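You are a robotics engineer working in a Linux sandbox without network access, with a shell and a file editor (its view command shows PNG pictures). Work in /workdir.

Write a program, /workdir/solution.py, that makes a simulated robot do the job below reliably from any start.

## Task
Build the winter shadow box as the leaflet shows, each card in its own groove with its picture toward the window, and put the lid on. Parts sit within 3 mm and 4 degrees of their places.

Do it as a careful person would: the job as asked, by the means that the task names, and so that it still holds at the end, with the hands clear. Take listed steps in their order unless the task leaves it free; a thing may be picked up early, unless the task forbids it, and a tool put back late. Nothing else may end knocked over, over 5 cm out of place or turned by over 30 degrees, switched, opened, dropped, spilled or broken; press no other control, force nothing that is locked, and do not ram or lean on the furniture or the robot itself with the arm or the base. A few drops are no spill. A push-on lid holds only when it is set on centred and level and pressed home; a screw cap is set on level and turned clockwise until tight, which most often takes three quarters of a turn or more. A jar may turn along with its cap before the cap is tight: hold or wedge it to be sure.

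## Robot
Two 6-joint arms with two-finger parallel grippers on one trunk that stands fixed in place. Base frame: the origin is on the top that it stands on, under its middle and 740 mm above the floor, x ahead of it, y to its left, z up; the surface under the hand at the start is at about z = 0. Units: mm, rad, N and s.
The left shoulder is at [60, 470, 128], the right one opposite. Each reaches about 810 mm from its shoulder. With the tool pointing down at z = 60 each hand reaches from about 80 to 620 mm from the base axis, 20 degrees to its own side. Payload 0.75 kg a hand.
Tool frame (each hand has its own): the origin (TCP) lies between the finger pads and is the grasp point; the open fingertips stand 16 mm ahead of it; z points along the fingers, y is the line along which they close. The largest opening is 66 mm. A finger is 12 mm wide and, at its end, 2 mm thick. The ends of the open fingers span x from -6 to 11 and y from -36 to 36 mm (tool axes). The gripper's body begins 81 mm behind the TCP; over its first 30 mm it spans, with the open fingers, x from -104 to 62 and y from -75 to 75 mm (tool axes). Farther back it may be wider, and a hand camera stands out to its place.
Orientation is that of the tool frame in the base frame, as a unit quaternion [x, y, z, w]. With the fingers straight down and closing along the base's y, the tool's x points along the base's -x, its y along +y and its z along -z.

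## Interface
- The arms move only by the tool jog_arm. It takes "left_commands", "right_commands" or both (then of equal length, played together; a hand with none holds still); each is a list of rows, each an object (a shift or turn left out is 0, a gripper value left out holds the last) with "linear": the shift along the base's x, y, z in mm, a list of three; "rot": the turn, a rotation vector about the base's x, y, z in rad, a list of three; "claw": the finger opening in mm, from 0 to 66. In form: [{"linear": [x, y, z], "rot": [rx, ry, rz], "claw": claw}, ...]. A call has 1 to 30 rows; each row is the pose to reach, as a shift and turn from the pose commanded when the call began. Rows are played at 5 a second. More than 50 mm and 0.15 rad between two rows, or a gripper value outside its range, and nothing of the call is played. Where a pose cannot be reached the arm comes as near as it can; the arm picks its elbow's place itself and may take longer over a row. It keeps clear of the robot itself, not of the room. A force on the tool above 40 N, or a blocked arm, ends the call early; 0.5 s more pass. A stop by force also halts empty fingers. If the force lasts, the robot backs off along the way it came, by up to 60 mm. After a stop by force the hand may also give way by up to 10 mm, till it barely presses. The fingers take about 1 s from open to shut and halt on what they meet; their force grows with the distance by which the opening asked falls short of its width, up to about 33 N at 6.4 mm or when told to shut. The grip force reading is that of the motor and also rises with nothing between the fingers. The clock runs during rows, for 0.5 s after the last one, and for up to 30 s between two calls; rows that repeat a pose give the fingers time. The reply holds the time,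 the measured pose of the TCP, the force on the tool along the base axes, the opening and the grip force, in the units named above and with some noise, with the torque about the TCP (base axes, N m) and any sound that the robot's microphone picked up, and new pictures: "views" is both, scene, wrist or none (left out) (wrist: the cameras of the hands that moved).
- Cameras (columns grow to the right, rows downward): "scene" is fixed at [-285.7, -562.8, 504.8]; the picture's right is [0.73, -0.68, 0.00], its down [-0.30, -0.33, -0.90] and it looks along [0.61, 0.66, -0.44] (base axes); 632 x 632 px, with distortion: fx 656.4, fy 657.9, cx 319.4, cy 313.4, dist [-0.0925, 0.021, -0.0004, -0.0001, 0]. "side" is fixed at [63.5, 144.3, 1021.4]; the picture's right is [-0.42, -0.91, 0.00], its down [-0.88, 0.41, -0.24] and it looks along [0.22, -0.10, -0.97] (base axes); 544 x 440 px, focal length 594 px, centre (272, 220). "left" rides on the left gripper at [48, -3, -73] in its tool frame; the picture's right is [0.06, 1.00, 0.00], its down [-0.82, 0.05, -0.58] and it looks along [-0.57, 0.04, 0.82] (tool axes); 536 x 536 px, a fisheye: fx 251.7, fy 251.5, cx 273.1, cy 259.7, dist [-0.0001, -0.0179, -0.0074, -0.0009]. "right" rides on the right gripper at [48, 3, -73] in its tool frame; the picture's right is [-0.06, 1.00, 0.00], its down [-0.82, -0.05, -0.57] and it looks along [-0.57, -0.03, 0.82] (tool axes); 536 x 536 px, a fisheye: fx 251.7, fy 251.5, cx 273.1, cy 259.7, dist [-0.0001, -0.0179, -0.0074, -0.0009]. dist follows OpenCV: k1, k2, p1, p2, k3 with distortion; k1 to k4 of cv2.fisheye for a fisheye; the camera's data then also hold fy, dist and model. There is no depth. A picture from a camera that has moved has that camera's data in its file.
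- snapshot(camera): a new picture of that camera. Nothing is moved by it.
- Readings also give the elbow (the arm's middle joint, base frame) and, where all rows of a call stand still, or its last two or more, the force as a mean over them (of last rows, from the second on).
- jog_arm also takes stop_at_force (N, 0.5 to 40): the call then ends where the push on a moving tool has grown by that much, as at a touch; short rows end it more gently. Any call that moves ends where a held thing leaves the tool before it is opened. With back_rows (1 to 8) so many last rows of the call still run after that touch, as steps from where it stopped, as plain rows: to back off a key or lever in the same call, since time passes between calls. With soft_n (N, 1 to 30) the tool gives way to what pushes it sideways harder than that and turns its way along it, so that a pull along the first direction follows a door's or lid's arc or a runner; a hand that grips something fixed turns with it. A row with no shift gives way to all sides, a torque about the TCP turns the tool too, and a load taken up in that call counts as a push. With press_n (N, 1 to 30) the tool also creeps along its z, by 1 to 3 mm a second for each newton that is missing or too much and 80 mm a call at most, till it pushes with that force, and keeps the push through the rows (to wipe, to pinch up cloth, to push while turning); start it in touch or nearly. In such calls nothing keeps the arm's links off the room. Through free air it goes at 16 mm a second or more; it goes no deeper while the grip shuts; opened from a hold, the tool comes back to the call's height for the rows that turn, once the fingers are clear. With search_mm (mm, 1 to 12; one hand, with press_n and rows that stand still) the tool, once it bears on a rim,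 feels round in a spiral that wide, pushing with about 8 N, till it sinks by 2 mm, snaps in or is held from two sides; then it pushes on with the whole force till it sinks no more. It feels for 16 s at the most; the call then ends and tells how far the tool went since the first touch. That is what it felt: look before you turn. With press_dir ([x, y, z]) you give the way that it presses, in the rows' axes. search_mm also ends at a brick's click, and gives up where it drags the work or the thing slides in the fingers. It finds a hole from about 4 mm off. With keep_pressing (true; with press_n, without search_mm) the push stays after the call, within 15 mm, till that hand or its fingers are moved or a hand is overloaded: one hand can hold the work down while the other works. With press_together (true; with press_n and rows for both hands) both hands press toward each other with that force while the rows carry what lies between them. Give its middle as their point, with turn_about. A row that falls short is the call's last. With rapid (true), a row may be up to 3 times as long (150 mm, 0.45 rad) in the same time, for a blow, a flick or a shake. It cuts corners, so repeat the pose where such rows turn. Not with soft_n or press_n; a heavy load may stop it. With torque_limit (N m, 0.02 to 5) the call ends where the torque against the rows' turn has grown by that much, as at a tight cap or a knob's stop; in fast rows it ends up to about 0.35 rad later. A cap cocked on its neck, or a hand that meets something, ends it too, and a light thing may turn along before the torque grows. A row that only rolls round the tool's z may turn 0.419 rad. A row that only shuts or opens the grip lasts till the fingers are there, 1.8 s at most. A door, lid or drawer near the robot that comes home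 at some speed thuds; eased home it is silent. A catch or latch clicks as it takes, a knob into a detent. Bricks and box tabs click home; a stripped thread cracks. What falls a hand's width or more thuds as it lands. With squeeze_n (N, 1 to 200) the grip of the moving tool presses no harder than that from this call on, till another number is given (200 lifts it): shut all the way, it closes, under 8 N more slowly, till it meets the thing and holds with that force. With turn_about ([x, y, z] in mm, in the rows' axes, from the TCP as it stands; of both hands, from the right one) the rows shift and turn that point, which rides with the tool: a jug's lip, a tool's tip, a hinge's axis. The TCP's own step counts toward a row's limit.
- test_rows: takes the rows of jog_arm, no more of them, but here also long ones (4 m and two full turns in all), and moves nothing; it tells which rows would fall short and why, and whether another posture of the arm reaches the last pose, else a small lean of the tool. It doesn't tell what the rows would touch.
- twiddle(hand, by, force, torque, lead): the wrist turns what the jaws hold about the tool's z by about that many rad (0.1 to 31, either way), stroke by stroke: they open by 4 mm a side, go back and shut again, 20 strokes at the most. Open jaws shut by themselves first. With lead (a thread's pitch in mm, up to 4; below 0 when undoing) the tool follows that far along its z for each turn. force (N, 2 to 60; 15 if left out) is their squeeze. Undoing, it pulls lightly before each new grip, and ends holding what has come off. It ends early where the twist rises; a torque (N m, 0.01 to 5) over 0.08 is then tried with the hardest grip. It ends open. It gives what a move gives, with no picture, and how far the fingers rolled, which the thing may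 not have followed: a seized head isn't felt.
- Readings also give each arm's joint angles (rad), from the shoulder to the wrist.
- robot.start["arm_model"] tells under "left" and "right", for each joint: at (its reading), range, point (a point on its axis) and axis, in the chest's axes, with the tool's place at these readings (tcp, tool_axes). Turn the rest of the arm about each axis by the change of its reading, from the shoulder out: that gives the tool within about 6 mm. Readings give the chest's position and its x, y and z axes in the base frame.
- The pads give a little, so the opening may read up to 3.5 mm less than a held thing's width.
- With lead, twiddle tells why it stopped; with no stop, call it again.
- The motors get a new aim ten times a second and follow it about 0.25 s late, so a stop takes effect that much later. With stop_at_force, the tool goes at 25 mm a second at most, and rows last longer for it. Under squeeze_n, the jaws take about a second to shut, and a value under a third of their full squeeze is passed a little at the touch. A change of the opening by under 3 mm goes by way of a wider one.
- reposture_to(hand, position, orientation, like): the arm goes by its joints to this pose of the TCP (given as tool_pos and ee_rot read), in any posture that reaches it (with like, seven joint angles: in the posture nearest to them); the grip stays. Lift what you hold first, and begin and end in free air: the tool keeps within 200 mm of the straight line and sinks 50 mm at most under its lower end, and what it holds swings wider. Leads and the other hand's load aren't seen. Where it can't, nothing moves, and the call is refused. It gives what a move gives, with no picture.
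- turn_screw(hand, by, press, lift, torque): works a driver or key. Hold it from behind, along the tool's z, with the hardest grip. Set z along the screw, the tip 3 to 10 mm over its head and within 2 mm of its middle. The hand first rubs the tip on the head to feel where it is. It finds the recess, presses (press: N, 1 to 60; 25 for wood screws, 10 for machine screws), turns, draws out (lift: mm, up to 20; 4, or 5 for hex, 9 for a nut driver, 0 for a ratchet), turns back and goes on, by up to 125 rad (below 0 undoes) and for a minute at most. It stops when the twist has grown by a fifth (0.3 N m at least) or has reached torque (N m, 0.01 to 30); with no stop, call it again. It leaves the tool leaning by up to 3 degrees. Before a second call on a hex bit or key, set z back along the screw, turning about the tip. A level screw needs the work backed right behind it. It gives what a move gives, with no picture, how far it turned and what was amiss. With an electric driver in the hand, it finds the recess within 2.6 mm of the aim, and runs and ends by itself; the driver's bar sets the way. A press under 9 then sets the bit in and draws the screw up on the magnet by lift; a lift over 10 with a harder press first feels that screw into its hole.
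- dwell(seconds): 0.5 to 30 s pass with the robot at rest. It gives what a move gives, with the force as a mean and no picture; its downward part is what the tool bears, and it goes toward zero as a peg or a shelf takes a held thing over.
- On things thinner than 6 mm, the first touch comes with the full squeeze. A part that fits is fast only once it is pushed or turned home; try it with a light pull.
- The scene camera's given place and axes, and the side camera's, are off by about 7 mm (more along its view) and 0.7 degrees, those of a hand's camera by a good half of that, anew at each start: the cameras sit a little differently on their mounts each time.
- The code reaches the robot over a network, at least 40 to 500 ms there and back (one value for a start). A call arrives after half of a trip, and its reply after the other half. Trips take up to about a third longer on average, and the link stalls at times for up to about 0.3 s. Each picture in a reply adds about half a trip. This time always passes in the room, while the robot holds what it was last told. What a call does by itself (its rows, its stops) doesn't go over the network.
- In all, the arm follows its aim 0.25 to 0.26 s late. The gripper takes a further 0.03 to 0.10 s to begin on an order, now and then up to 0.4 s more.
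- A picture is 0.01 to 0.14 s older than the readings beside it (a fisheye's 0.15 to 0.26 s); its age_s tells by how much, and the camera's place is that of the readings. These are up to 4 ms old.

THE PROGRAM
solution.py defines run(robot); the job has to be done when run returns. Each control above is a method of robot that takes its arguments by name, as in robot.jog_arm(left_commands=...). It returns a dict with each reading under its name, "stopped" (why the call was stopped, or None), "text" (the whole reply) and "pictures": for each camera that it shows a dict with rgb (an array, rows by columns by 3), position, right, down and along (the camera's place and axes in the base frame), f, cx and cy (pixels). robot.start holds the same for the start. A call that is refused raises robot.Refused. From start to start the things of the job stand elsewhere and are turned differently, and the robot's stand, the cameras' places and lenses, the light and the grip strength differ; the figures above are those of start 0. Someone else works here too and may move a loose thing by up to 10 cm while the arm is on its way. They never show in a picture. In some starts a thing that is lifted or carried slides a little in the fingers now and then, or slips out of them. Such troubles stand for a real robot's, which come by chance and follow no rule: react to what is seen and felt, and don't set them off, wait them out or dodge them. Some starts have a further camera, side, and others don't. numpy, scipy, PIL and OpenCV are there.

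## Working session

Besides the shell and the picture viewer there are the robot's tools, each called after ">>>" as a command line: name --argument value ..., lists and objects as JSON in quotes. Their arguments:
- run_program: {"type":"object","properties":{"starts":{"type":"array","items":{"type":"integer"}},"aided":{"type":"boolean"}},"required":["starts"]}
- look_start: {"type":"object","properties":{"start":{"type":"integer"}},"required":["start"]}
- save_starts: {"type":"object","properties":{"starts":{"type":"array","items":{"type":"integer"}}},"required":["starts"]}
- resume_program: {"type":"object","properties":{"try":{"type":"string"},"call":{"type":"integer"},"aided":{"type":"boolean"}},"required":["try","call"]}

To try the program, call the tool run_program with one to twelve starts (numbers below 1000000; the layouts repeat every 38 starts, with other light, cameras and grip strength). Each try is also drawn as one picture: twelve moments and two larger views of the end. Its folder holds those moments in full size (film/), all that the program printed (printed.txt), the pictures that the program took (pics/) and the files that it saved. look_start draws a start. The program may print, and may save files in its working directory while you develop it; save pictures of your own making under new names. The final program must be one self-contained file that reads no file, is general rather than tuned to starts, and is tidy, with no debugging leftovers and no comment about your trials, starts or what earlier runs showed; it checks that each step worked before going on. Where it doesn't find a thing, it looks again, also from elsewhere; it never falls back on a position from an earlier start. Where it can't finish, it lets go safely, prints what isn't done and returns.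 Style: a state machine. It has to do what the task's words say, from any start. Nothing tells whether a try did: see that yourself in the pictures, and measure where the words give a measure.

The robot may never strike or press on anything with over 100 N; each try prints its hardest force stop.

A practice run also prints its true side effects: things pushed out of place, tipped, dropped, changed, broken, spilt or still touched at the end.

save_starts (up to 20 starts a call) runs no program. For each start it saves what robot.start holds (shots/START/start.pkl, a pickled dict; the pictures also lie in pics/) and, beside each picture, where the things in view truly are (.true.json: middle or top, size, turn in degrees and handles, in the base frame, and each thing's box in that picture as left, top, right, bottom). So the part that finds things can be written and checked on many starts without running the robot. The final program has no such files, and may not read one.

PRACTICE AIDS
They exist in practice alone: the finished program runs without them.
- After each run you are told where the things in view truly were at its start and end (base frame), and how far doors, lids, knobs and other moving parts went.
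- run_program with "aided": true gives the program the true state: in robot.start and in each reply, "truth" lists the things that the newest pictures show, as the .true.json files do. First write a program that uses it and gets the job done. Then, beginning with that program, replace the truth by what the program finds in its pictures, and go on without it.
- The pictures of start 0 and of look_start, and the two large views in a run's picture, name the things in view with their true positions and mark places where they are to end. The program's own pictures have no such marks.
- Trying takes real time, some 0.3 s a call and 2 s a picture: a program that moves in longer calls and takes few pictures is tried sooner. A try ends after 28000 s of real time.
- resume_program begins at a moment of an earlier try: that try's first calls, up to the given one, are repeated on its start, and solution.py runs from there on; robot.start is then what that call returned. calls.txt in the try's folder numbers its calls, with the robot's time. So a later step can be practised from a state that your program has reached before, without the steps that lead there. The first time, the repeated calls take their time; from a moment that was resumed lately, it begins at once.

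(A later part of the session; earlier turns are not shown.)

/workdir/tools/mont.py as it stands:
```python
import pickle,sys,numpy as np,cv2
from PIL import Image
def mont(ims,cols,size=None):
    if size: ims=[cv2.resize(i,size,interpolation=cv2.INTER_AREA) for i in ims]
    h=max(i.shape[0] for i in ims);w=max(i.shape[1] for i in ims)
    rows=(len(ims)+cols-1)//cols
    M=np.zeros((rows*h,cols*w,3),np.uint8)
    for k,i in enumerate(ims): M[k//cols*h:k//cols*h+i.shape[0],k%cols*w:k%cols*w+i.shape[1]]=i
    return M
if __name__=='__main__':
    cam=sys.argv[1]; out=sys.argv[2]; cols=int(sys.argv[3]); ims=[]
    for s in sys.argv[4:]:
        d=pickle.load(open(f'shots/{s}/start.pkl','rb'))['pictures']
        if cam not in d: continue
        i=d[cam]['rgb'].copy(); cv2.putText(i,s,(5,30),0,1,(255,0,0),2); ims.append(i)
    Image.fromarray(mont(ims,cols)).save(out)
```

View /workdir/runs/003_start2/pics/000_side.png

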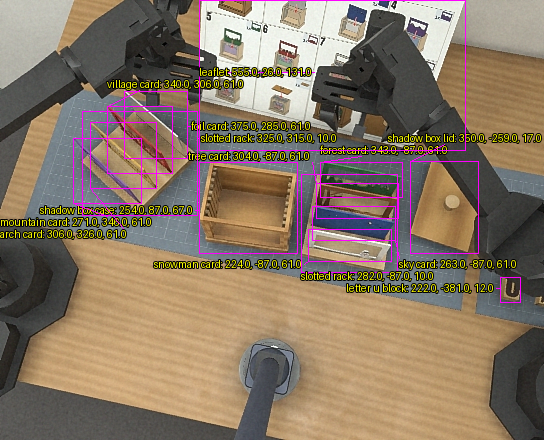

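View /workdir/v/s2_left.png

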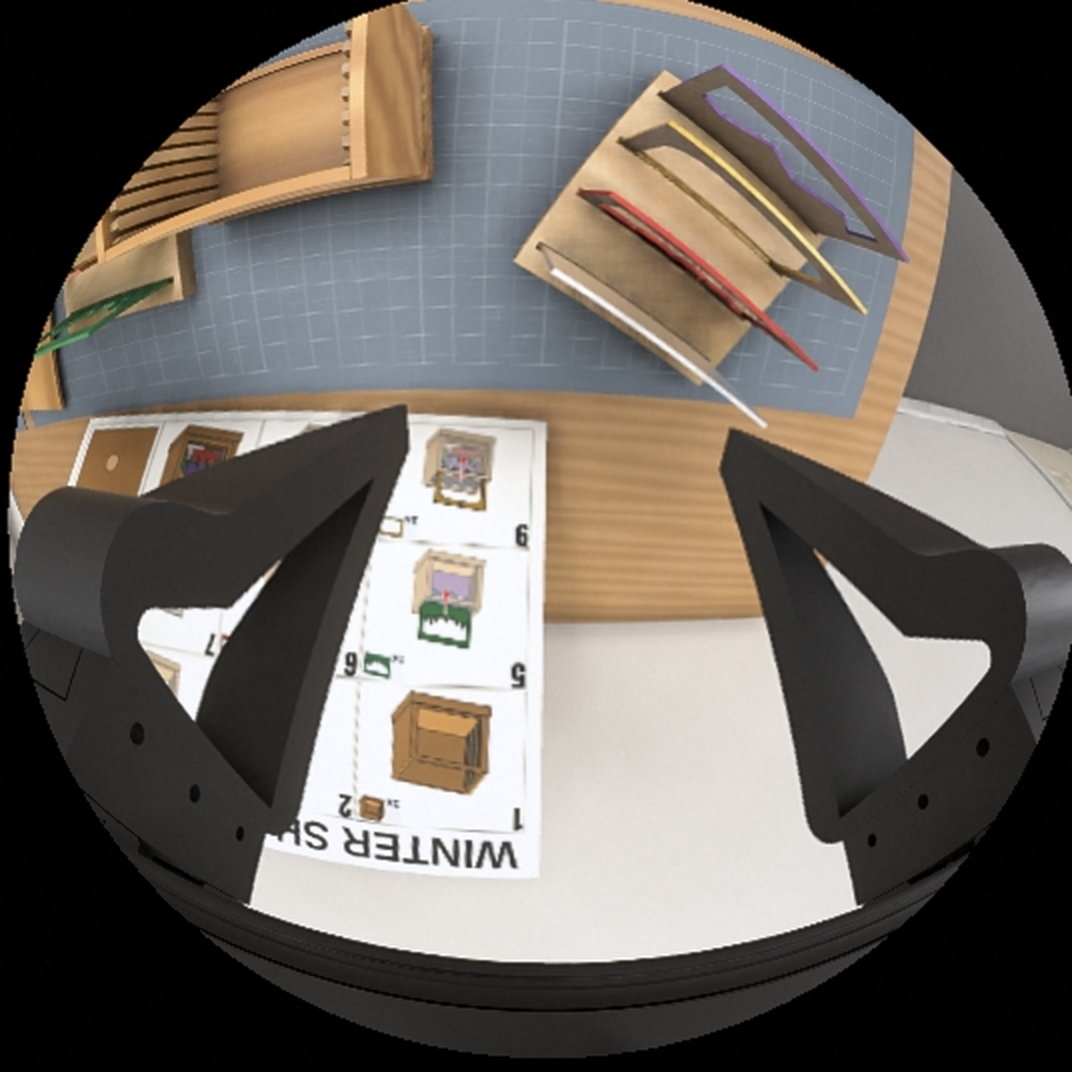

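```bash
cd /workdir; python3 -c "import torch" ; python3 -c "import numba"; which gcc g++ cc; pip list 2>/dev/null | head -50; cat > tools/kin.py <<'E'
import numpy as np, pickle, json, glob
from scipy.spatial.transform import Rotation as Ro
def layout(s):
    th={}
    for f in glob.glob(f'/workdir/shots/{s}/pics/*.true.json'):
        for t in json.load(open(f))['things']:
            th[t['name']]=t
    return th
L1=305.9;L2=300.;L3=200.
def margin(hand,p,z):
    """reach margin, wrist pitch"""
    sh=np.array([60,470 if hand=='left' else -470,128.])
    w=p-L3*z-sh
    d=np.linalg.norm(w); r=np.hypot(*w[:2])
    if d>L1+L2: return L1+L2-d,9
    a=np.arctan2(w[2],r); b=np.arccos(np.clip((L1**2+d*d-L2**2)/(2*L1*d),-1,1))
    e=L1*np.array([np.cos(a+b)*w[0]/r,np.cos(a+b)*w[1]/r,np.sin(a+b)])
    f=(w-e)/L2
    return L1+L2-d,np.arccos(f@z)
E
cat > tools/feas.py <<'E'
from kin import *
order='foil sky mountain forest village snowman tree arch'.split()
def ok(hand,p,z):
    m,q=margin(hand,p,z); return m>12 and q<2.199-0.08
for s in range(38):
    th=layout(s); c=th['shadow box case']; cy=np.radians(c['yaw'])
    out=f'{s:2d} '
    for i,n in enumerate(order):
        t=th[n+' card']; y=np.radians(t['yaw'])
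        best=None
        for hand in('left','right'):
            for phi in sorted(range(-60,61,5),key=abs):
              for off in (0,-20,20,-35,35):
                ph=np.radians(phi)
                u=np.array([np.cos(y),np.sin(y),0]); z=np.sin(ph)*u+np.array([0,0,-np.cos(ph)])
                p=np.array([*t['centre'][:2],0])+off*u
                u2=np.array([np.cos(cy),np.sin(cy),0]); v2=np.array([-np.sin(cy),np.cos(cy),0]); z2=np.sin(ph)*u2+np.array([0,0,-np.cos(ph)])
                p2=np.array([*c['centre'][:2],0])+v2*(38.5-11*i)+off*u2
                if ok(hand,p+[0,0,100],z) and ok(hand,p+[0,0,150],z) and ok(hand,p2+[0,0,245],z2) and ok(hand,p2+[0,0,120],z2):
                    if best is None or abs(phi)+abs(off)*.2<abs(best[1])+abs(best[2])*.2: best=(hand[0],phi,off)
        out+=f'{n[:3]}:{best[0]}{best[1]:+d}/{best[2]:<3d} ' if best else f'{n[:3]}:------- '
    print(out)
E
cd tools; python3 feas.py
```

```text
 0 foi:l+0/0   sky:l+10/-20 mou:l+0/0   for:r+35/35  vil:l+0/0   sno:l+5/-35 tre:r+20/-35 arc:l+0/0   
 1 foi:l+0/0   sky:l+0/-20 mou:l+0/0   for:l+10/-20 vil:l+0/0   sno:l+0/-20 tre:l+0/-35 arc:l+0/0   
 2 foi:l+0/0   sky:l+5/-35 mou:l+0/0   for:l+15/-35 vil:l+0/0   sno:l+0/-35 tre:l+10/-35 arc:l+0/0   
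 3 foi:l+0/0   sky:l+0/0   mou:l+0/0   for:l+0/-35 vil:l+0/0   sno:l+0/0   tre:l+0/-20 arc:l+0/-20 
 4 foi:l+0/0   sky:l+5/-35 mou:l+0/0   for:l+15/-20 vil:l+0/0   sno:l+0/-35 tre:l+10/-35 arc:l+0/0   
 5 foi:l+0/0   sky:l+5/-20 mou:l+0/0   for:l+10/-35 vil:l+0/0   sno:l+0/-35 tre:l+5/-35 arc:l+0/0   
 6 foi:l+0/0   sky:l+0/0   mou:l+0/0   for:l+0/0   vil:l+0/0   sno:l+0/0   tre:l+0/0   arc:l+0/0   
 7 foi:l+0/0   sky:l+0/0   mou:l+0/0   for:l+0/0   vil:l+0/0   sno:l+0/0   tre:l+0/0   arc:l+0/20  
 8 foi:l+0/0   sky:l+0/-35 mou:l+0/0   for:l+10/-35 vil:l+0/0   sno:l+0/-35 tre:l+5/-35 arc:l+0/0   
 9 foi:l+0/0   sky:l+5/-35 mou:l+0/0   for:l+15/-35 vil:l+0/0   sno:l+0/-35 tre:l+10/-35 arc:l+0/0   
10 foi:l+0/0   sky:l+0/0   mou:l+0/0   for:l+15/-20 vil:l+0/0   sno:l+0/0   tre:l+0/-20 arc:l+0/0   
11 foi:l+0/0   sky:l+0/-35 mou:l+0/0   for:l+10/-35 vil:l+0/0   sno:l+0/-35 tre:l+5/-35 arc:l+0/0   
12 foi:l+0/0   sky:l+0/0   mou:l+0/0   for:l+0/0   vil:l+0/0   sno:l+0/0   tre:l+0/0   arc:l+0/0   
13 foi:l+0/0   sky:l+5/-35 mou:l+0/0   for:l+10/-35 vil:l+0/0   sno:l+5/-35 tre:l+10/-20 arc:l+0/0   
14 foi:l+0/0   sky:l+0/-20 mou:l+0/0   for:------- vil:l+0/0   sno:l+0/0   tre:------- arc:l+0/0   
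15 foi:l+0/0   sky:l+0/-35 mou:l+0/0   for:l+0/-35 vil:l+0/0   sno:l+0/-35 tre:l+0/-35 arc:l+0/0   
16 foi:l+0/0   sky:l+0/0   mou:l+0/0   for:l+0/0   vil:l+0/0   sno:l+0/0   tre:l+0/0   arc:l+0/0   
17 foi:l+0/0   sky:l+0/0   mou:l+0/0   for:l+5/-35 vil:l+0/0   sno:l+0/0   tre:l+0/-20 arc:l+0/0   
18 foi:l+0/0   sky:l+0/-35 mou:l+0/0   for:------- vil:l+0/0   sno:l+0/-20 tre:------- arc:l+0/0   
19 foi:l+0/0   sky:l+0/0   mou:l+0/0   for:l+0/-35 vil:l+0/0   sno:l+0/0   tre:l+0/0   arc:l+0/0   
20 foi:l+0/0   sky:l+0/-20 mou:l+0/0   for:l+15/-35 vil:l+0/0   sno:l+0/0   tre:l+5/-35 arc:l+0/0   
21 foi:l+0/0   sky:l+0/-20 mou:l+0/0   for:l+15/-20 vil:l+0/0   sno:l+0/0   tre:l+5/-35 arc:l+0/0   
22 foi:l+0/0   sky:l+5/-35 mou:l+0/0   for:l+10/-35 vil:l+0/0   sno:l+0/-35 tre:l+5/-35 arc:l+0/0   
23 foi:l+0/0   sky:l+0/0   mou:l+0/0   for:l+0/-20 vil:l+0/0   sno:l+0/0   tre:l+0/0   arc:l+0/0   
24 foi:l+0/0   sky:l+10/-35 mou:l+0/0   for:l+15/-35 vil:l+0/0   sno:l+10/-35 tre:l+15/-35 arc:l+0/0   
25 foi:l+0/0   sky:l+15/-35 mou:l+0/0   for:------- vil:l+0/0   sno:l+5/-35 tre:l+30/-20 arc:l+0/0   
26 foi:l+0/0   sky:l+0/0   mou:l+0/0   for:l+0/0   vil:l+0/0   sno:l+0/0   tre:l+0/0   arc:l+0/0   
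27 foi:l+0/0   sky:l+5/-35 mou:l+0/0   for:l+15/-35 vil:l+0/0   sno:l+0/-35 tre:l+10/-35 arc:l+0/0   
28 foi:l+0/0   sky:l+0/0   mou:l+0/0   for:l+0/0   vil:l+0/0   sno:l+0/0   tre:l+0/0   arc:l+0/0   
29 foi:l+0/0   sky:l+0/-35 mou:l+0/0   for:l+15/-35 vil:l+0/0   sno:l+0/-20 tre:l+5/-35 arc:l+0/0   
30 foi:l+0/0   sky:l+5/-35 mou:l+0/0   for:l+15/-35 vil:l+0/0   sno:l+5/-20 tre:l+10/-35 arc:l+0/0   
31 foi:l+0/0   sky:l+5/-35 mou:l+0/0   for:l+15/-35 vil:l+0/0   sno:l+0/-35 tre:l+10/-35 arc:l+0/0   
32 foi:l+0/0   sky:r-40/20  mou:l+0/0   for:l+30/20  vil:l+0/0   sno:l+0/-35 tre:l+10/-35 arc:l+0/0   
33 foi:l+0/0   sky:l+5/-35 mou:l+0/0   for:l+20/-20 vil:l+0/0   sno:l+0/-35 tre:l+10/-35 arc:l+0/0   
34 foi:l+0/0   sky:l+5/-20 mou:l+0/0   for:l+15/-35 vil:l+0/0   sno:l+0/-35 tre:l+10/-35 arc:l+0/0   
35 foi:l+0/0   sky:l+0/0   mou:l+0/0   for:l+0/0   vil:l+0/0   sno:l+0/0   tre:l+0/0   arc:l+0/0   
36 foi:l+0/0   sky:l+20/-20 mou:l+0/0   for:l+25/-35 vil:l+0/0   sno:l+15/-35 tre:l+20/-35 arc:l+0/0   
37 foi:l+0/0   sky:l+5/-35 mou:l+0/0   for:l+15/-35 vil:l+0/0   sno:l+0/-35 tre:l+10/-35 arc:l+0/0   Traceback (most recent call last):
  File "<string>", line 1, in <module>
    import torch
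ModuleNotFoundError: No module named 'torch'
Traceback (most recent call last):
  File "<string>", line 1, in <module>
    import numba
ModuleNotFoundError: No module named 'numba'
which: no gcc in (/usr/local/sbin:/usr/local/bin:/usr/sbin:/usr/bin:/sbin:/bin)
which: no g++ in (/usr/local/sbin:/usr/local/bin:/usr/sbin:/usr/bin:/sbin:/bin)
which: no cc in (/usr/local/sbin:/usr/local/bin:/usr/sbin:/usr/bin:/sbin:/bin)
```

```bash
cd /workdir; cat > tools/base0.py <<'E'
import numpy as np, pickle
from scipy.spatial.transform import Rotation as Ro
def toolR(yaw,tilt=0.0,side=0.0):
    """tool down; yaw = direction of tool -x; tilt>0 points the fingers toward that direction"""
    R0=np.array([[-1.,0,0],[0,1,0],[0,0,-1]])
    return Ro.from_euler('z',yaw,degrees=True).as_matrix()@Ro.from_euler('y',-tilt,degrees=True).as_matrix()@Ro.from_euler('x',side,degrees=True).as_matrix()@R0
class Rig:
    def __init__(s,robot):
        s.r=robot; s.last=robot.start; s.log=[]
        s.cmd={h:(np.array(s.last[h+'_tool_pos'],float),Ro.from_quat(s.last[h+'_ee_rot']).as_matrix()) for h in('left','right')}
        s.rec(robot.start,'start')
    def rec(s,rep,tag):
        d={k:v for k,v in rep.items()}
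        d['tag']=tag; d['cmd']={h:(s.cmd[h][0].copy(),s.cmd[h][1].copy()) for h in s.cmd}
        s.log.append(d); s.last=rep
    def save(s): pickle.dump(s.log,open('log.pkl','wb'))
    def move(s,h,p,R=None,claw=None,views=None,step=30,rstep=0.12,hold=1,tag='',**kw):
        p0,R0=s.cmd[h]; p=np.array(p,float); R=R0 if R is None else R
        rv=Ro.from_matrix(R@R0.T).as_rotvec()
        n=int(max(1,np.ceil(np.linalg.norm(p-p0)/step),np.ceil(np.linalg.norm(rv)/rstep)))
        fr=[(k+1)/n for k in range(n)]+[1]*hold
        done=0
        while fr:
            part,fr=fr[:30],fr[30:]
            rows=[dict(linear=((p-p0)*(f-done)).tolist(),rot=(rv*(f-done)).tolist()) for f in part]
            if claw is not None:
                for r in rows: r['claw']=claw
            a={h+'_commands':rows}; a.update(kw)
            if views and not fr: a['views']=views
            rep=s.r.jog_arm(**a); done=part[-1]
        s.cmd[h]=(p,R); s.rec(rep,tag)
        e=Ro.from_matrix(Ro.from_quat(rep[h+'_ee_rot']).as_matrix()@R.T).as_rotvec()
        print(tag,h,'t',rep['t'],'cmd',p.round(1),'err',(np.array(rep[h+'_tool_pos'])-p).round(1),np.degrees(e).round(1),'F',rep[h+'_force'],'w',rep[h+'_width'],rep['stopped'])
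        return rep
E
cat tools/base0.py > solution.py; cat >> solution.py <<'E'
def run(robot):
    g=Rig(robot)
    T={}
    for t in robot.start['truth'] if isinstance(robot.start['truth'],list) else robot.start['truth']['things']: T[t['name']]=t
    print(robot.start['truth'])
    c=np.array(T['shadow box case']['centre']); c[2]=0
    rep=g.move('right',[280,-250,280],toolR(0),views='wrist',tag='r0')
    print(rep['text']); print(rep.keys())
    for k,(d,yaw,tilt) in enumerate([((0,0,280),0,0),((0,0,200),0,-20),((0,0,170),-90,0),((0,0,240),-90,0),((0,40,150),-90,0),((0,0,170),90,0),((0,20,150),-90,-25),((0,-25,160),-90,15),((-60,0,160),0,0),((-20,0,150),0,-20)]):
        rep=g.move('left',c+d,toolR(yaw,tilt),views='wrist',tag=f'case{k}',claw=66)
    g.move('left',c+(0,0,200),toolR(0,0))
    g.move('left',[380,100,230],toolR(0,30),views='wrist',tag='leaf')
    g.move('left',[300,250,230],toolR(0,0),views='wrist',tag='rack')
    g.move('left',[250,350,170],toolR(-30,-10),views='wrist',tag='rack')
    l=np.array(T['shadow box lid']['centre']); l[2]=0
    g.move('right',l+(0,0,150),toolR(0,0),views='wrist',tag='lid')
    g.move('right',l+(-30,0,70),toolR(0,0),views='wrist',tag='lid')
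    g.move('right',l+(0,0,70),toolR(0,0),views='wrist',tag='lid')
    g.move('right',l+(0,0,34),toolR(0,0),views='wrist',tag='lid')
    g.move('right',l+(0,0,34),claw=0,views='wrist',tag='lid',hold=6)
    g.move('right',l+(0,0,200),tag='lid')
    g.move('right',[300,-100,280],toolR(90,60),views='both',tag='lid')
    g.move('left',[300,120,230],toolR(-90,70),views='both',tag='lidview')
    g.move('left',[300,80,230],toolR(-90,50),views='both',tag='lidview')
    g.save()
E
```

```text
(no output)
```

>>> run_program --starts '[2]' --aided true

```text
start 2: the program ran to its end; ended at 59 s after 24 calls; force stops 0; side effects: none; picture: runs/004_start2/film.png
truly, at the start (base frame, mm): shadow box case middle [254.0, 87.0, 67.0], turned -87.0 degrees; foil card middle [375.0, 285.0, 61.0], turned -120.0 degrees; sky card middle [263.0, -87.0, 61.0], turned -90.0 degrees; mountain card middle [271.0, 346.0, 61.0], turned -120.0 degrees; forest card middle [343.0, -87.0, 61.0], turned -90.0 degrees; village card middle [340.0, 306.0, 61.0], turned -120.0 degrees; snowman card middle [224.0, -87.0, 61.0], turned -90.0 degrees; tree card middle [304.0, -87.0, 61.0], turned -90.0 degrees; arch card middle [306.0, 326.0, 61.0], turned -120.0 degrees; shadow box lid middle [350.0, -259.0, 17.0], turned -8.0 degrees; slotted rack middle [282.0, -87.0, 10.0], turned -90.0 degrees; slotted rack middle [325.0, 315.0, 10.0], turned -120.0 degrees; leaflet middle [555.0, 26.0, 131.0], turned -93.0 degrees; lock bar middle [337.0, -374.0, 10.0], turned -90.0 degrees; letter u block middle [222.0, -381.0, 12.0], turned -93.0 degrees; letter e block middle [376.0, -442.0, 12.0], turned -87.0 degrees
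truly, at the end (base frame, mm): shadow box case middle [240.0, 80.0, 67.0], turned -94.0 degrees; foil card middle [375.0, 285.0, 61.0], turned -120.0 degrees; sky card middle [263.0, -87.0, 61.0], turned -90.0 degrees; mountain card middle [271.0, 346.0, 61.0], turned -120.0 degrees; forest card middle [343.0, -87.0, 61.0], turned -90.0 degrees; village card middle [340.0, 306.0, 61.0], turned -120.0 degrees; snowman card middle [224.0, -87.0, 61.0], turned -90.0 degrees; tree card middle [304.0, -87.0, 61.0], turned -90.0 degrees; arch card middle [306.0, 326.0, 61.0], turned -120.0 degrees; shadow box lid middle [345.0, -267.0, 17.0], turned -8.0 degrees; slotted rack middle [282.0, -87.0, 10.0], turned -90.0 degrees; leaflet middle [555.0, 26.0, 131.0], turned -93.0 degrees; slotted rack middle [325.0, 315.0, 10.0], turned -120.0 degrees; lock bar middle [337.0, -374.0, 10.0], turned -90.0 degrees; letter u block middle [222.0, -381.0, 12.0], turned -93.0 degrees; spacing block middle [297.0, -443.0, 9.0], turned -95.0 degrees
.0 None
case1 left t 5.7 cmd [254.  87. 200.] err [-1.3 -0.1  4. ] [-0.2 -0.8  0.3] F [-1.6, 1.7, 1.0] w 66.0 None
case2 left t 9.3 cmd [254.  87. 170.] err [ 1.1  0.3 -9.8] [1.1 1.9 0.2] F [7.0, -12.6, 3.0] w 66.0 None
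case3 left t 10.7 cmd [254.  87. 240.] err [  1.2   0.1 -11.7] [ 1.1  1.8 -0.2] F [-2.1, 5.7, -6.7] w 66.0 None
case4 left t 12.3 cmd [254. 127. 150.] err [-1.4 -1.8 -7.9] [ 0.9  1.9 -0. ] F [5.0, -11.3, 2.3] w 66.0 None
case5 left t 18.5 cmd [254.  87. 170.] err [-1.9  3.6  0. ] [ 1.7 -0.2 -0.2] F [-5.1, 11.0, -4.3] w 66.0 None
case6 left t 24.7 cmd [254. 107. 150.] err [ 0.3 -0.5 -3.5] [0.7 1.4 0.4] F [4.9, -10.6, 3.8] w 66.0 None
case7 left t 26.8 cmd [254.  62. 160.] err [-1.  -0.5 -9.4] [ 1.4  1.5 -0. ] F [5.6, -11.6, 1.8] w 66.0 None
case8 left t 30.4 cmd [194.  87. 160.] err [ 0.   3.3 -1.7] [ 0.7 -0.5 -0.1] F [-2.7, 9.3, -5.2] w 66.0 None
case9 left t 31.8 cmd [234.  87. 150.] err [-2.1  2.6  0.5] [ 0.  -0.9  0.2] F [-7.1, 10.7, -3.8] w 66.0 None
 left t 33.3 cmd [254.  87. 200.] err [ -0.4   1.5 -13.6] [2.1 0.8 0.1] F [-1.8, 1.3, -5.0] w 66.0 None
leaf left t 35.0 cmd [380. 100. 230.] err [ -2.   -0.4 -10.5] [ 1.4  0.6 -0.4] F [-1.9, 3.8, -3.1] w 66.0 None
rack left t 37.1 cmd [300. 250. 230.] err [ 1.9 -2.9 -2.3] [ 0.5 -0.2 -0.2] F [7.3, -7.5, 2.5] w 66.0 None
rack left t 38.9 cmd [250. 350. 170.] err [-0.1 -0.6  2.1] [-0.4  0.8  0.4] F [8.2, -5.4, 4.2] w 66.0 None
lid right t 40.7 cmd [ 350. -259.  150.] err [-1.1 -2.8 11.1] [ 1.  -0.7 -0.1] F [-0.2, 2.0, 4.1] w 66.0 None
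lid right t 42.1 cmd [ 320. -259.   70.] err [ 0.4 -4.5 13.2] [ 1.  -0.8 -0.1] F [0.7, 0.0, 6.0] w 66.0 None
lid right t 43.1 cmd [ 350. -259.   70.] err [-4.9 -4.6  8.2] [ 0.7 -0.5 -0.1] F [-8.0, -3.7, -2.2] w 66.0 None
lid right t 44.4 cmd [ 350. -259.   34.] err [-1.3 -2.1 12.1] [ 1.  -0.7 -0.2] F [1.5, 0.2, 3.7] w 66.0 None
lid right t 47.0 cmd [ 350. -259.   34.] err [-1.8 -2.1 10.6] [ 1.1 -0.5 -0.2] F [1.1, 1.9, 7.0] w 24.8 None
lid right t 49.2 cmd [ 350. -259.  200.] err [-1.3 -2.2 -4.6] [0.  1.3 0.2] F [2.8, 1.7, 4.0] w 0.0 stopped in row 7 (right hand): the held thing left the tool; the commanded pose is now the measured one
lid right t 53.1 cmd [ 300. -100.  280.] err [-3.7 -3.7 -8.6] [-1.1  0.4  0.5] F [-7.8, -4.3, -3.9] w 0.0 None
lidview left t 57.0 cmd [300. 120. 230.] err [-1.1  1.4 -3. ] [ 0.8  1.1 -0. ] F [-7.8, 5.2, -2.0] w 66.0 None
lidview left t 58.8 cmd [300.  80. 230.] err [-0.9  2.3 -4.5] [ 0.5  1.3 -0.3] F [-6.3, 7.3, -2.7] w 66.0 None
```

```bash
cd /workdir; ls runs/004_start2 runs/004_start2/pics | head -80; cut -c1-300 runs/004_start2/printed.txt | head -40; cat runs/004_start2/calls.txt | cut -c1-200 | head -5
```

```text
runs/004_start2:
calls.txt
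film
film.png
log.pkl
pics
printed.txt
solution.py

runs/004_start2/pics:
000_left.json
000_left.png
000_right.json
000_right.png
000_scene.json
000_scene.png
000_side.json
000_side.png
001_right.json
001_right.png
002_left.json
002_left.png
003_left.json
003_left.png
005_left.json
005_left.png
006_left.json
006_left.png
008_left.json
008_left.png
009_left.json
009_left.png
011_left.json
011_left.png
013_left.json
013_left.png
014_left.json
014_left.png
016_left.json
016_left.png
018_left.json
018_left.png
019_left.json
019_left.png
021_left.json
021_left.png
022_right.json
022_right.png
023_right.json
023_right.png
025_right.json
025_right.png
026_right.json
026_right.png
027_right.json
027_right.png
030_right.json
030_right.png
030_scene.json
030_scene.png
031_left.json
031_left.png
031_scene.json
031_scene.png
032_left.json
032_left.png
032_scene.json
032_scene.png
[{'name': 'shadow box case', 'centre': [254.0, 87.0, 67.0], 'size': [148.0, 106.0, 134.0], 'yaw': -87.0, 'tilt': 0, 'foot_top_z': [0.0, 134.0]}, {'name': 'foil card', 'centre': [375.0, 285.0, 61.0], 'size': [130.0, 2.0, 105.0], 'yaw': -120.0, 'tilt': 2, 'foot_top_z': [8.0, 113.0]}, {'name': 'sky car
r0 right t 2.2 cmd [ 280. -250.  280.] err [1.4 0.5 1.8] [ 0.   0.5 -0.2] F [7.5, 7.6, 6.1] w 66.0 None
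t: 2.2
left_tool_pos: [350.2, 229.0, 249.5]
left_ee_rot: [0.001, 1.0, 0.004, -0.004]
left_force: [-2.2, 1.4, -1.5]
left_wrist_torque: [-0.06, -0.07, 0.0]
left_width: 66.0
left_grasp_force: 0.0
left_joint angles: [0.693, 0.072, 0.0, 1.412, 0.0, 1.672, 0.691]
left_elbow: [122.0, 417.8, 422.8]
right_tool_pos: [281.4, -249.5, 281.8]
right_ee_rot: [0.002, 1.0, 0.0, -0.004]
right_force: [7.5, 7.6, 6.1]
right_wrist_torque: [-0.13, 0.19, -0.01]
right_width: 66.0
right_grasp_force: 0.1
right_joint angles: [0.78, -0.138, 0.0, 1.546, 0.007, 1.74, 0.784]
right_elbow: [73.1, -458.1, 433.1]
right joints allow a turn about the tool's z of: [2.269, -3.84]
chest position: [0.1, -0.1, 127.9]
chest axes: [[1.0, 0.0, 0.0], [0.0, 1.0, 0.0], [0.0, 0.0, 1.0]]
dict_keys(['stopped', 'text', 't', 'left_tool_pos', 'left_ee_rot', 'left_force', 'left_wrist_torque', 'left_width', 'left_grasp_force', 'left_joint angles', 'left_elbow', 'right_tool_pos', 'right_ee_rot', 'right_force', 'right_wrist_torque', 'right_width', 'right_grasp_force', 'right_joint angles', 
case0 left t 4.2 cmd [254.  87. 280.] err [-0.1  1.6 -1. ] [ 0.3 -0.3  0. ] F [-6.5, 14.0, -9.5] w 66.0 None
case1 left t 5.7 cmd [254.  87. 200.] err [-1.3 -0.1  4. ] [-0.2 -0.8  0.3] F [-1.6, 1.7, 1.0] w 66.0 None
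case2 left t 9.3 cmd [254.  87. 170.] err [ 1.1  0.3 -9.8] [1.1 1.9 0.2] F [7.0, -12.6, 3.0] w 66.0 None
case3 left t 10.7 cmd [254.  87. 240.] err [  1.2   0.1 -11.7] [ 1.1  1.8 -0.2] F [-2.1, 5.7, -6.7] w 66.0 None
case4 left t 12.3 cmd [254. 127. 150.] err [-1.4 -1.8 -7.9] [ 0.9  1.9 -0. ] F [5.0, -11.3, 2.3] w 66.0 None
case5 left t 18.5 cmd [254.  87. 170.] err [-1.9  3.6  0. ] [ 1.7 -0.2 -0.2] F [-5.1, 11.0, -4.3] w 66.0 None
case6 left t 24.7 cmd [254. 107. 150.] err [ 0.3 -0.5 -3.5] [0.7 1.4 0.4] F [4.9, -10.6, 3.8] w 66.0 None
case7 left t 26.8 cmd [254.  62. 160.] err [-1.  -0.5 -9.4] [ 1.4  1.5 -0. ] F [5.6, -11.6, 1.8] w 66.0 None
case8 left t 30.4 cmd [194.  87. 160.] err [ 0.   3.3 -1.7] [ 0.7 -0.5 -0.1] F [-2.7, 9.3, -5.2] w 66.0 None
case9 left t 31.8 cmd [234.  87. 150.] err [-2.1  2.6  0.5] [ 0.  -0.9  0.2] F [-7.1, 10.7, -3.8] w 66.0 None
 left t 33.3 cmd [254.  87. 200.] err [ -0.4   1.5 -13.6] [2.1 0.8 0.1] F [-1.8, 1.3, -5.0] w 66.0 None
leaf left t 35.0 cmd [380. 100. 230.] err [ -2.   -0.4 -10.5] [ 1.4  0.6 -0.4] F [-1.9, 3.8, -3.1] w 66.0 None
rack left t 37.1 cmd [300. 250. 230.] err [ 1.9 -2.9 -2.3] [ 0.5 -0.2 -0.2] F [7.3, -7.5, 2.5] w 66.0 None
rack left t 38.9 cmd [250. 350. 170.] err [-0.1 -0.6  2.1] [-0.4  0.8  0.4] F [8.2, -5.4, 4.2] w 66.0 None
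lid right t 40.7 cmd [ 350. -259.  150.] err [-1.1 -2.8 11.1] [ 1.  -0.7 -0.1] F [-0.2, 2.0, 4.1] w 66.0 None
lid right t 42.1 cmd [ 320. -259.   70.] err [ 0.4 -4.5 13.2] [ 1.  -0.8 -0.1] F [0.7, 0.0, 6.0] w 66.0 None
lid right t 43.1 cmd [ 350. -259.   70.] err [-4.9 -4.6  8.2] [ 0.7 -0.5 -0.1] F [-8.0, -3.7, -2.2] w 66.0 None
1 2.2 s jog_arm
2 4.2 s jog_arm
3 5.7 s jog_arm
4 9.3 s jog_arm
5 10.7 s jog_arm
```

View /workdir/runs/004_start2/film.png

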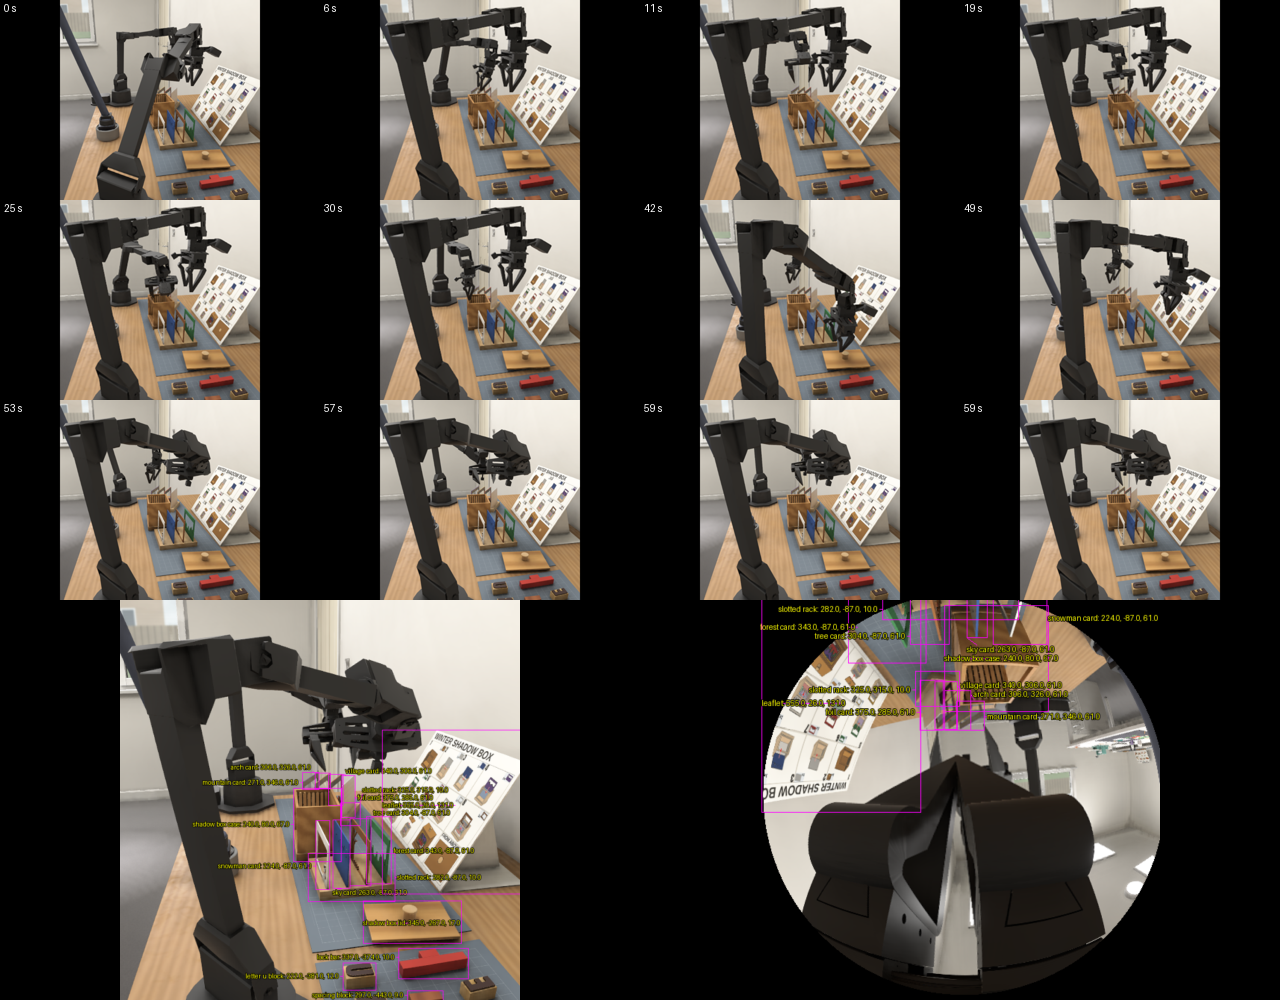

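```bash
cd /workdir; cat > tools/show.py <<'E'
import sys,cv2,numpy as np
from mont import mont
from PIL import Image
out,cols,sc=sys.argv[1],int(sys.argv[2]),float(sys.argv[3])
ims=[]
for f in sys.argv[4:]:
    crop=None
    if ':' in f: f,crop=f.split(':'); crop=[int(x) for x in crop.split(',')]
    i=np.array(Image.open(f).convert('RGB'))
    if crop: i=i[crop[1]:crop[3],crop[0]:crop[2]]
    i=cv2.resize(i,None,fx=sc,fy=sc,interpolation=cv2.INTER_CUBIC if sc>1 else cv2.INTER_AREA)
    cv2.putText(i,f.split('/')[-1][:-4],(5,20),0,0.6,(255,0,0),2); ims.append(i)
Image.fromarray(mont(ims,cols)).save(out)
E
P=runs/004_start2/pics; python3 tools/show.py v/a.png 3 1 $P/002_left.png $P/003_left.png $P/005_left.png $P/006_left.png $P/008_left.png $P/009_left.png $P/011_left.png $P/013_left.png $P/014_left.png
```

```text
(no output)
```

View /workdir/v/a.png

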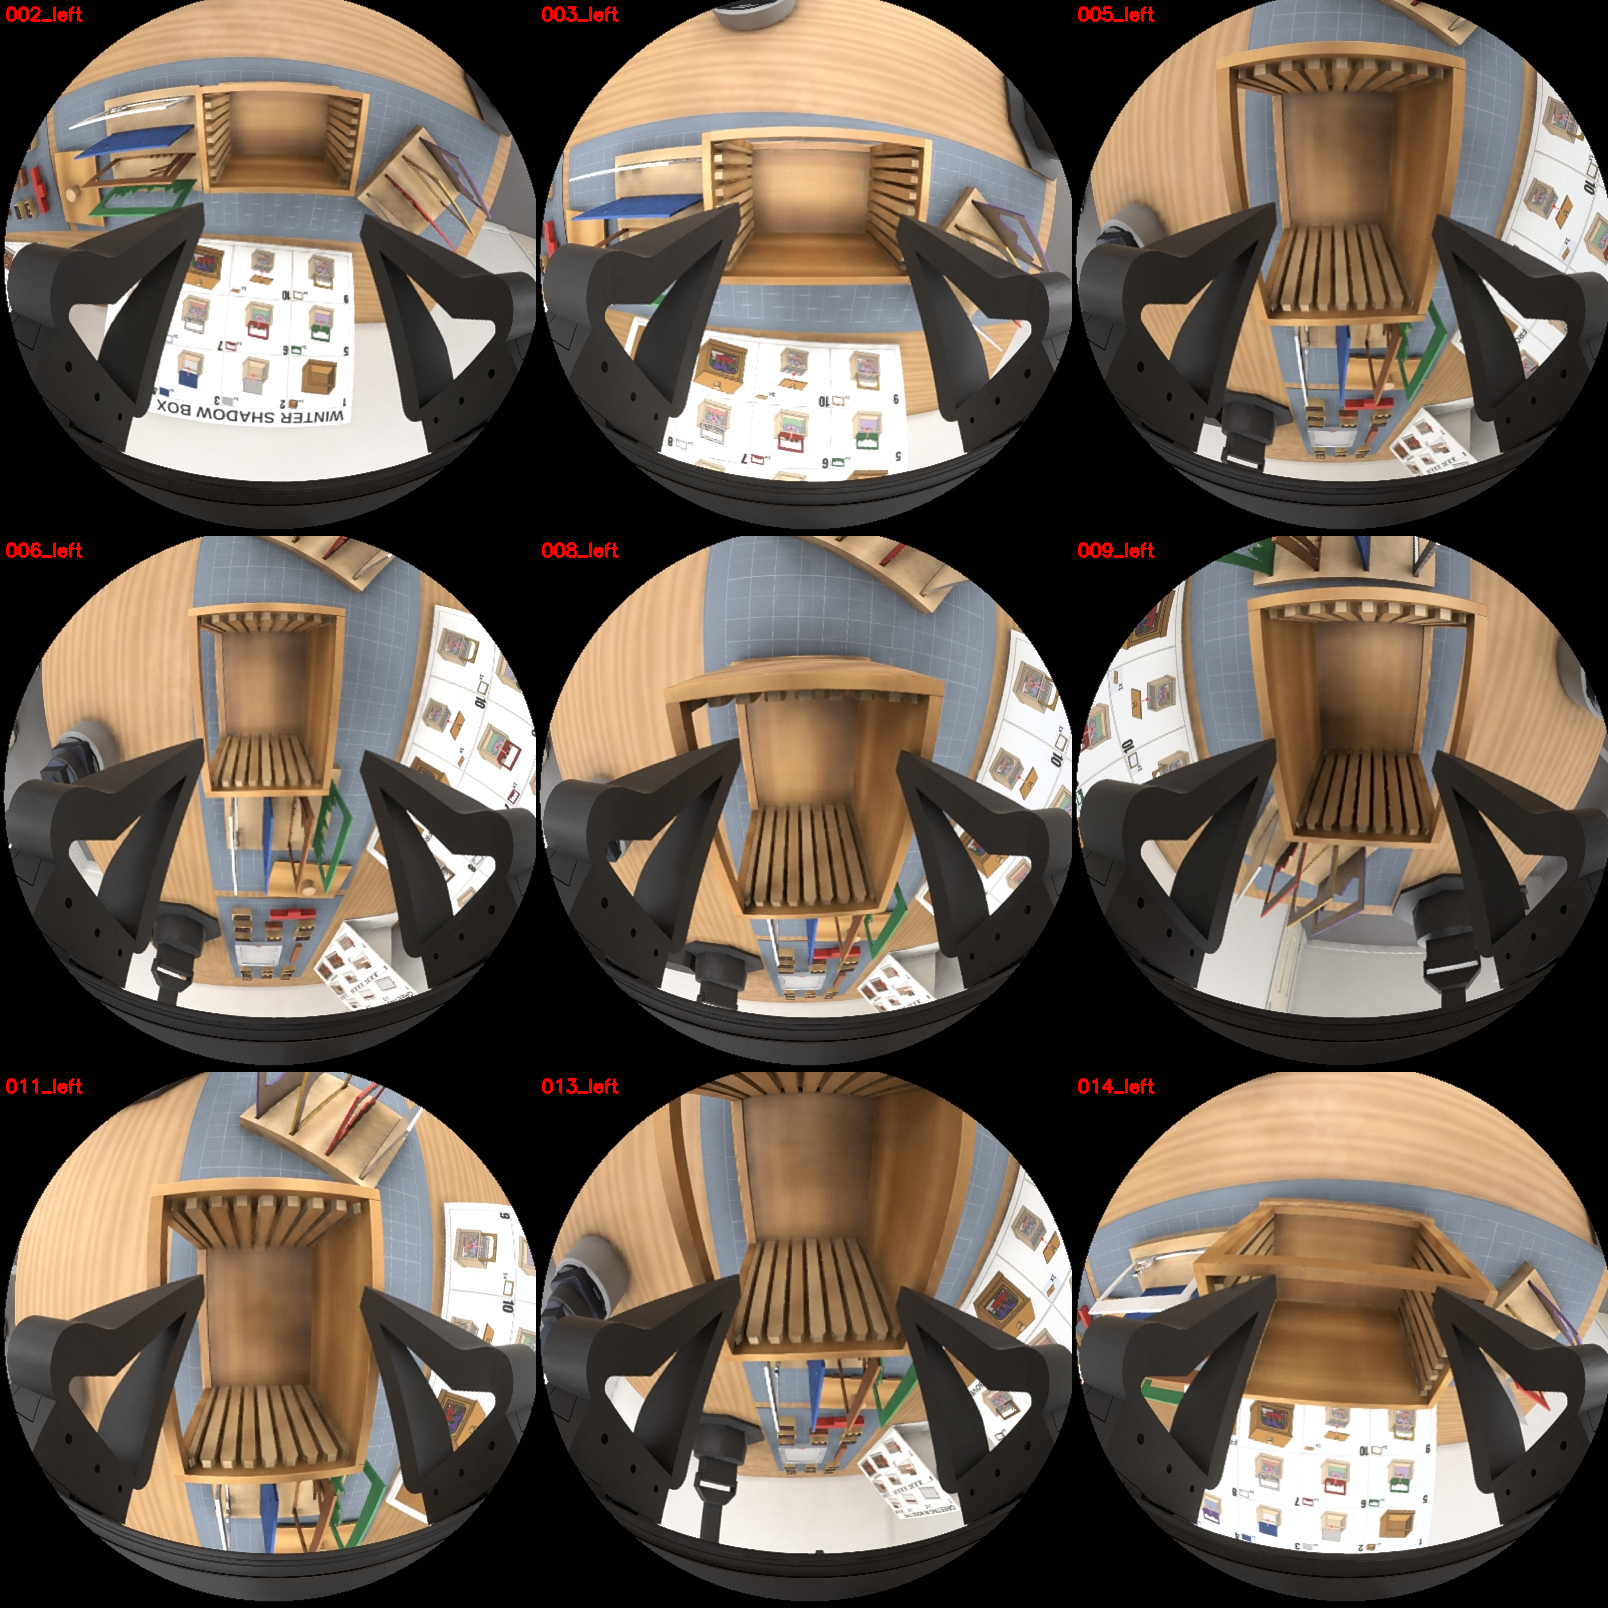

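```bash
cd /workdir; P=runs/004_start2/pics; python3 tools/show.py v/a.png 1 5 $P/005_left.png:130,30,410,110 $P/011_left.png:140,95,400,195 $P/013_left.png:170,220,400,300  
```

```text
(no output)
```

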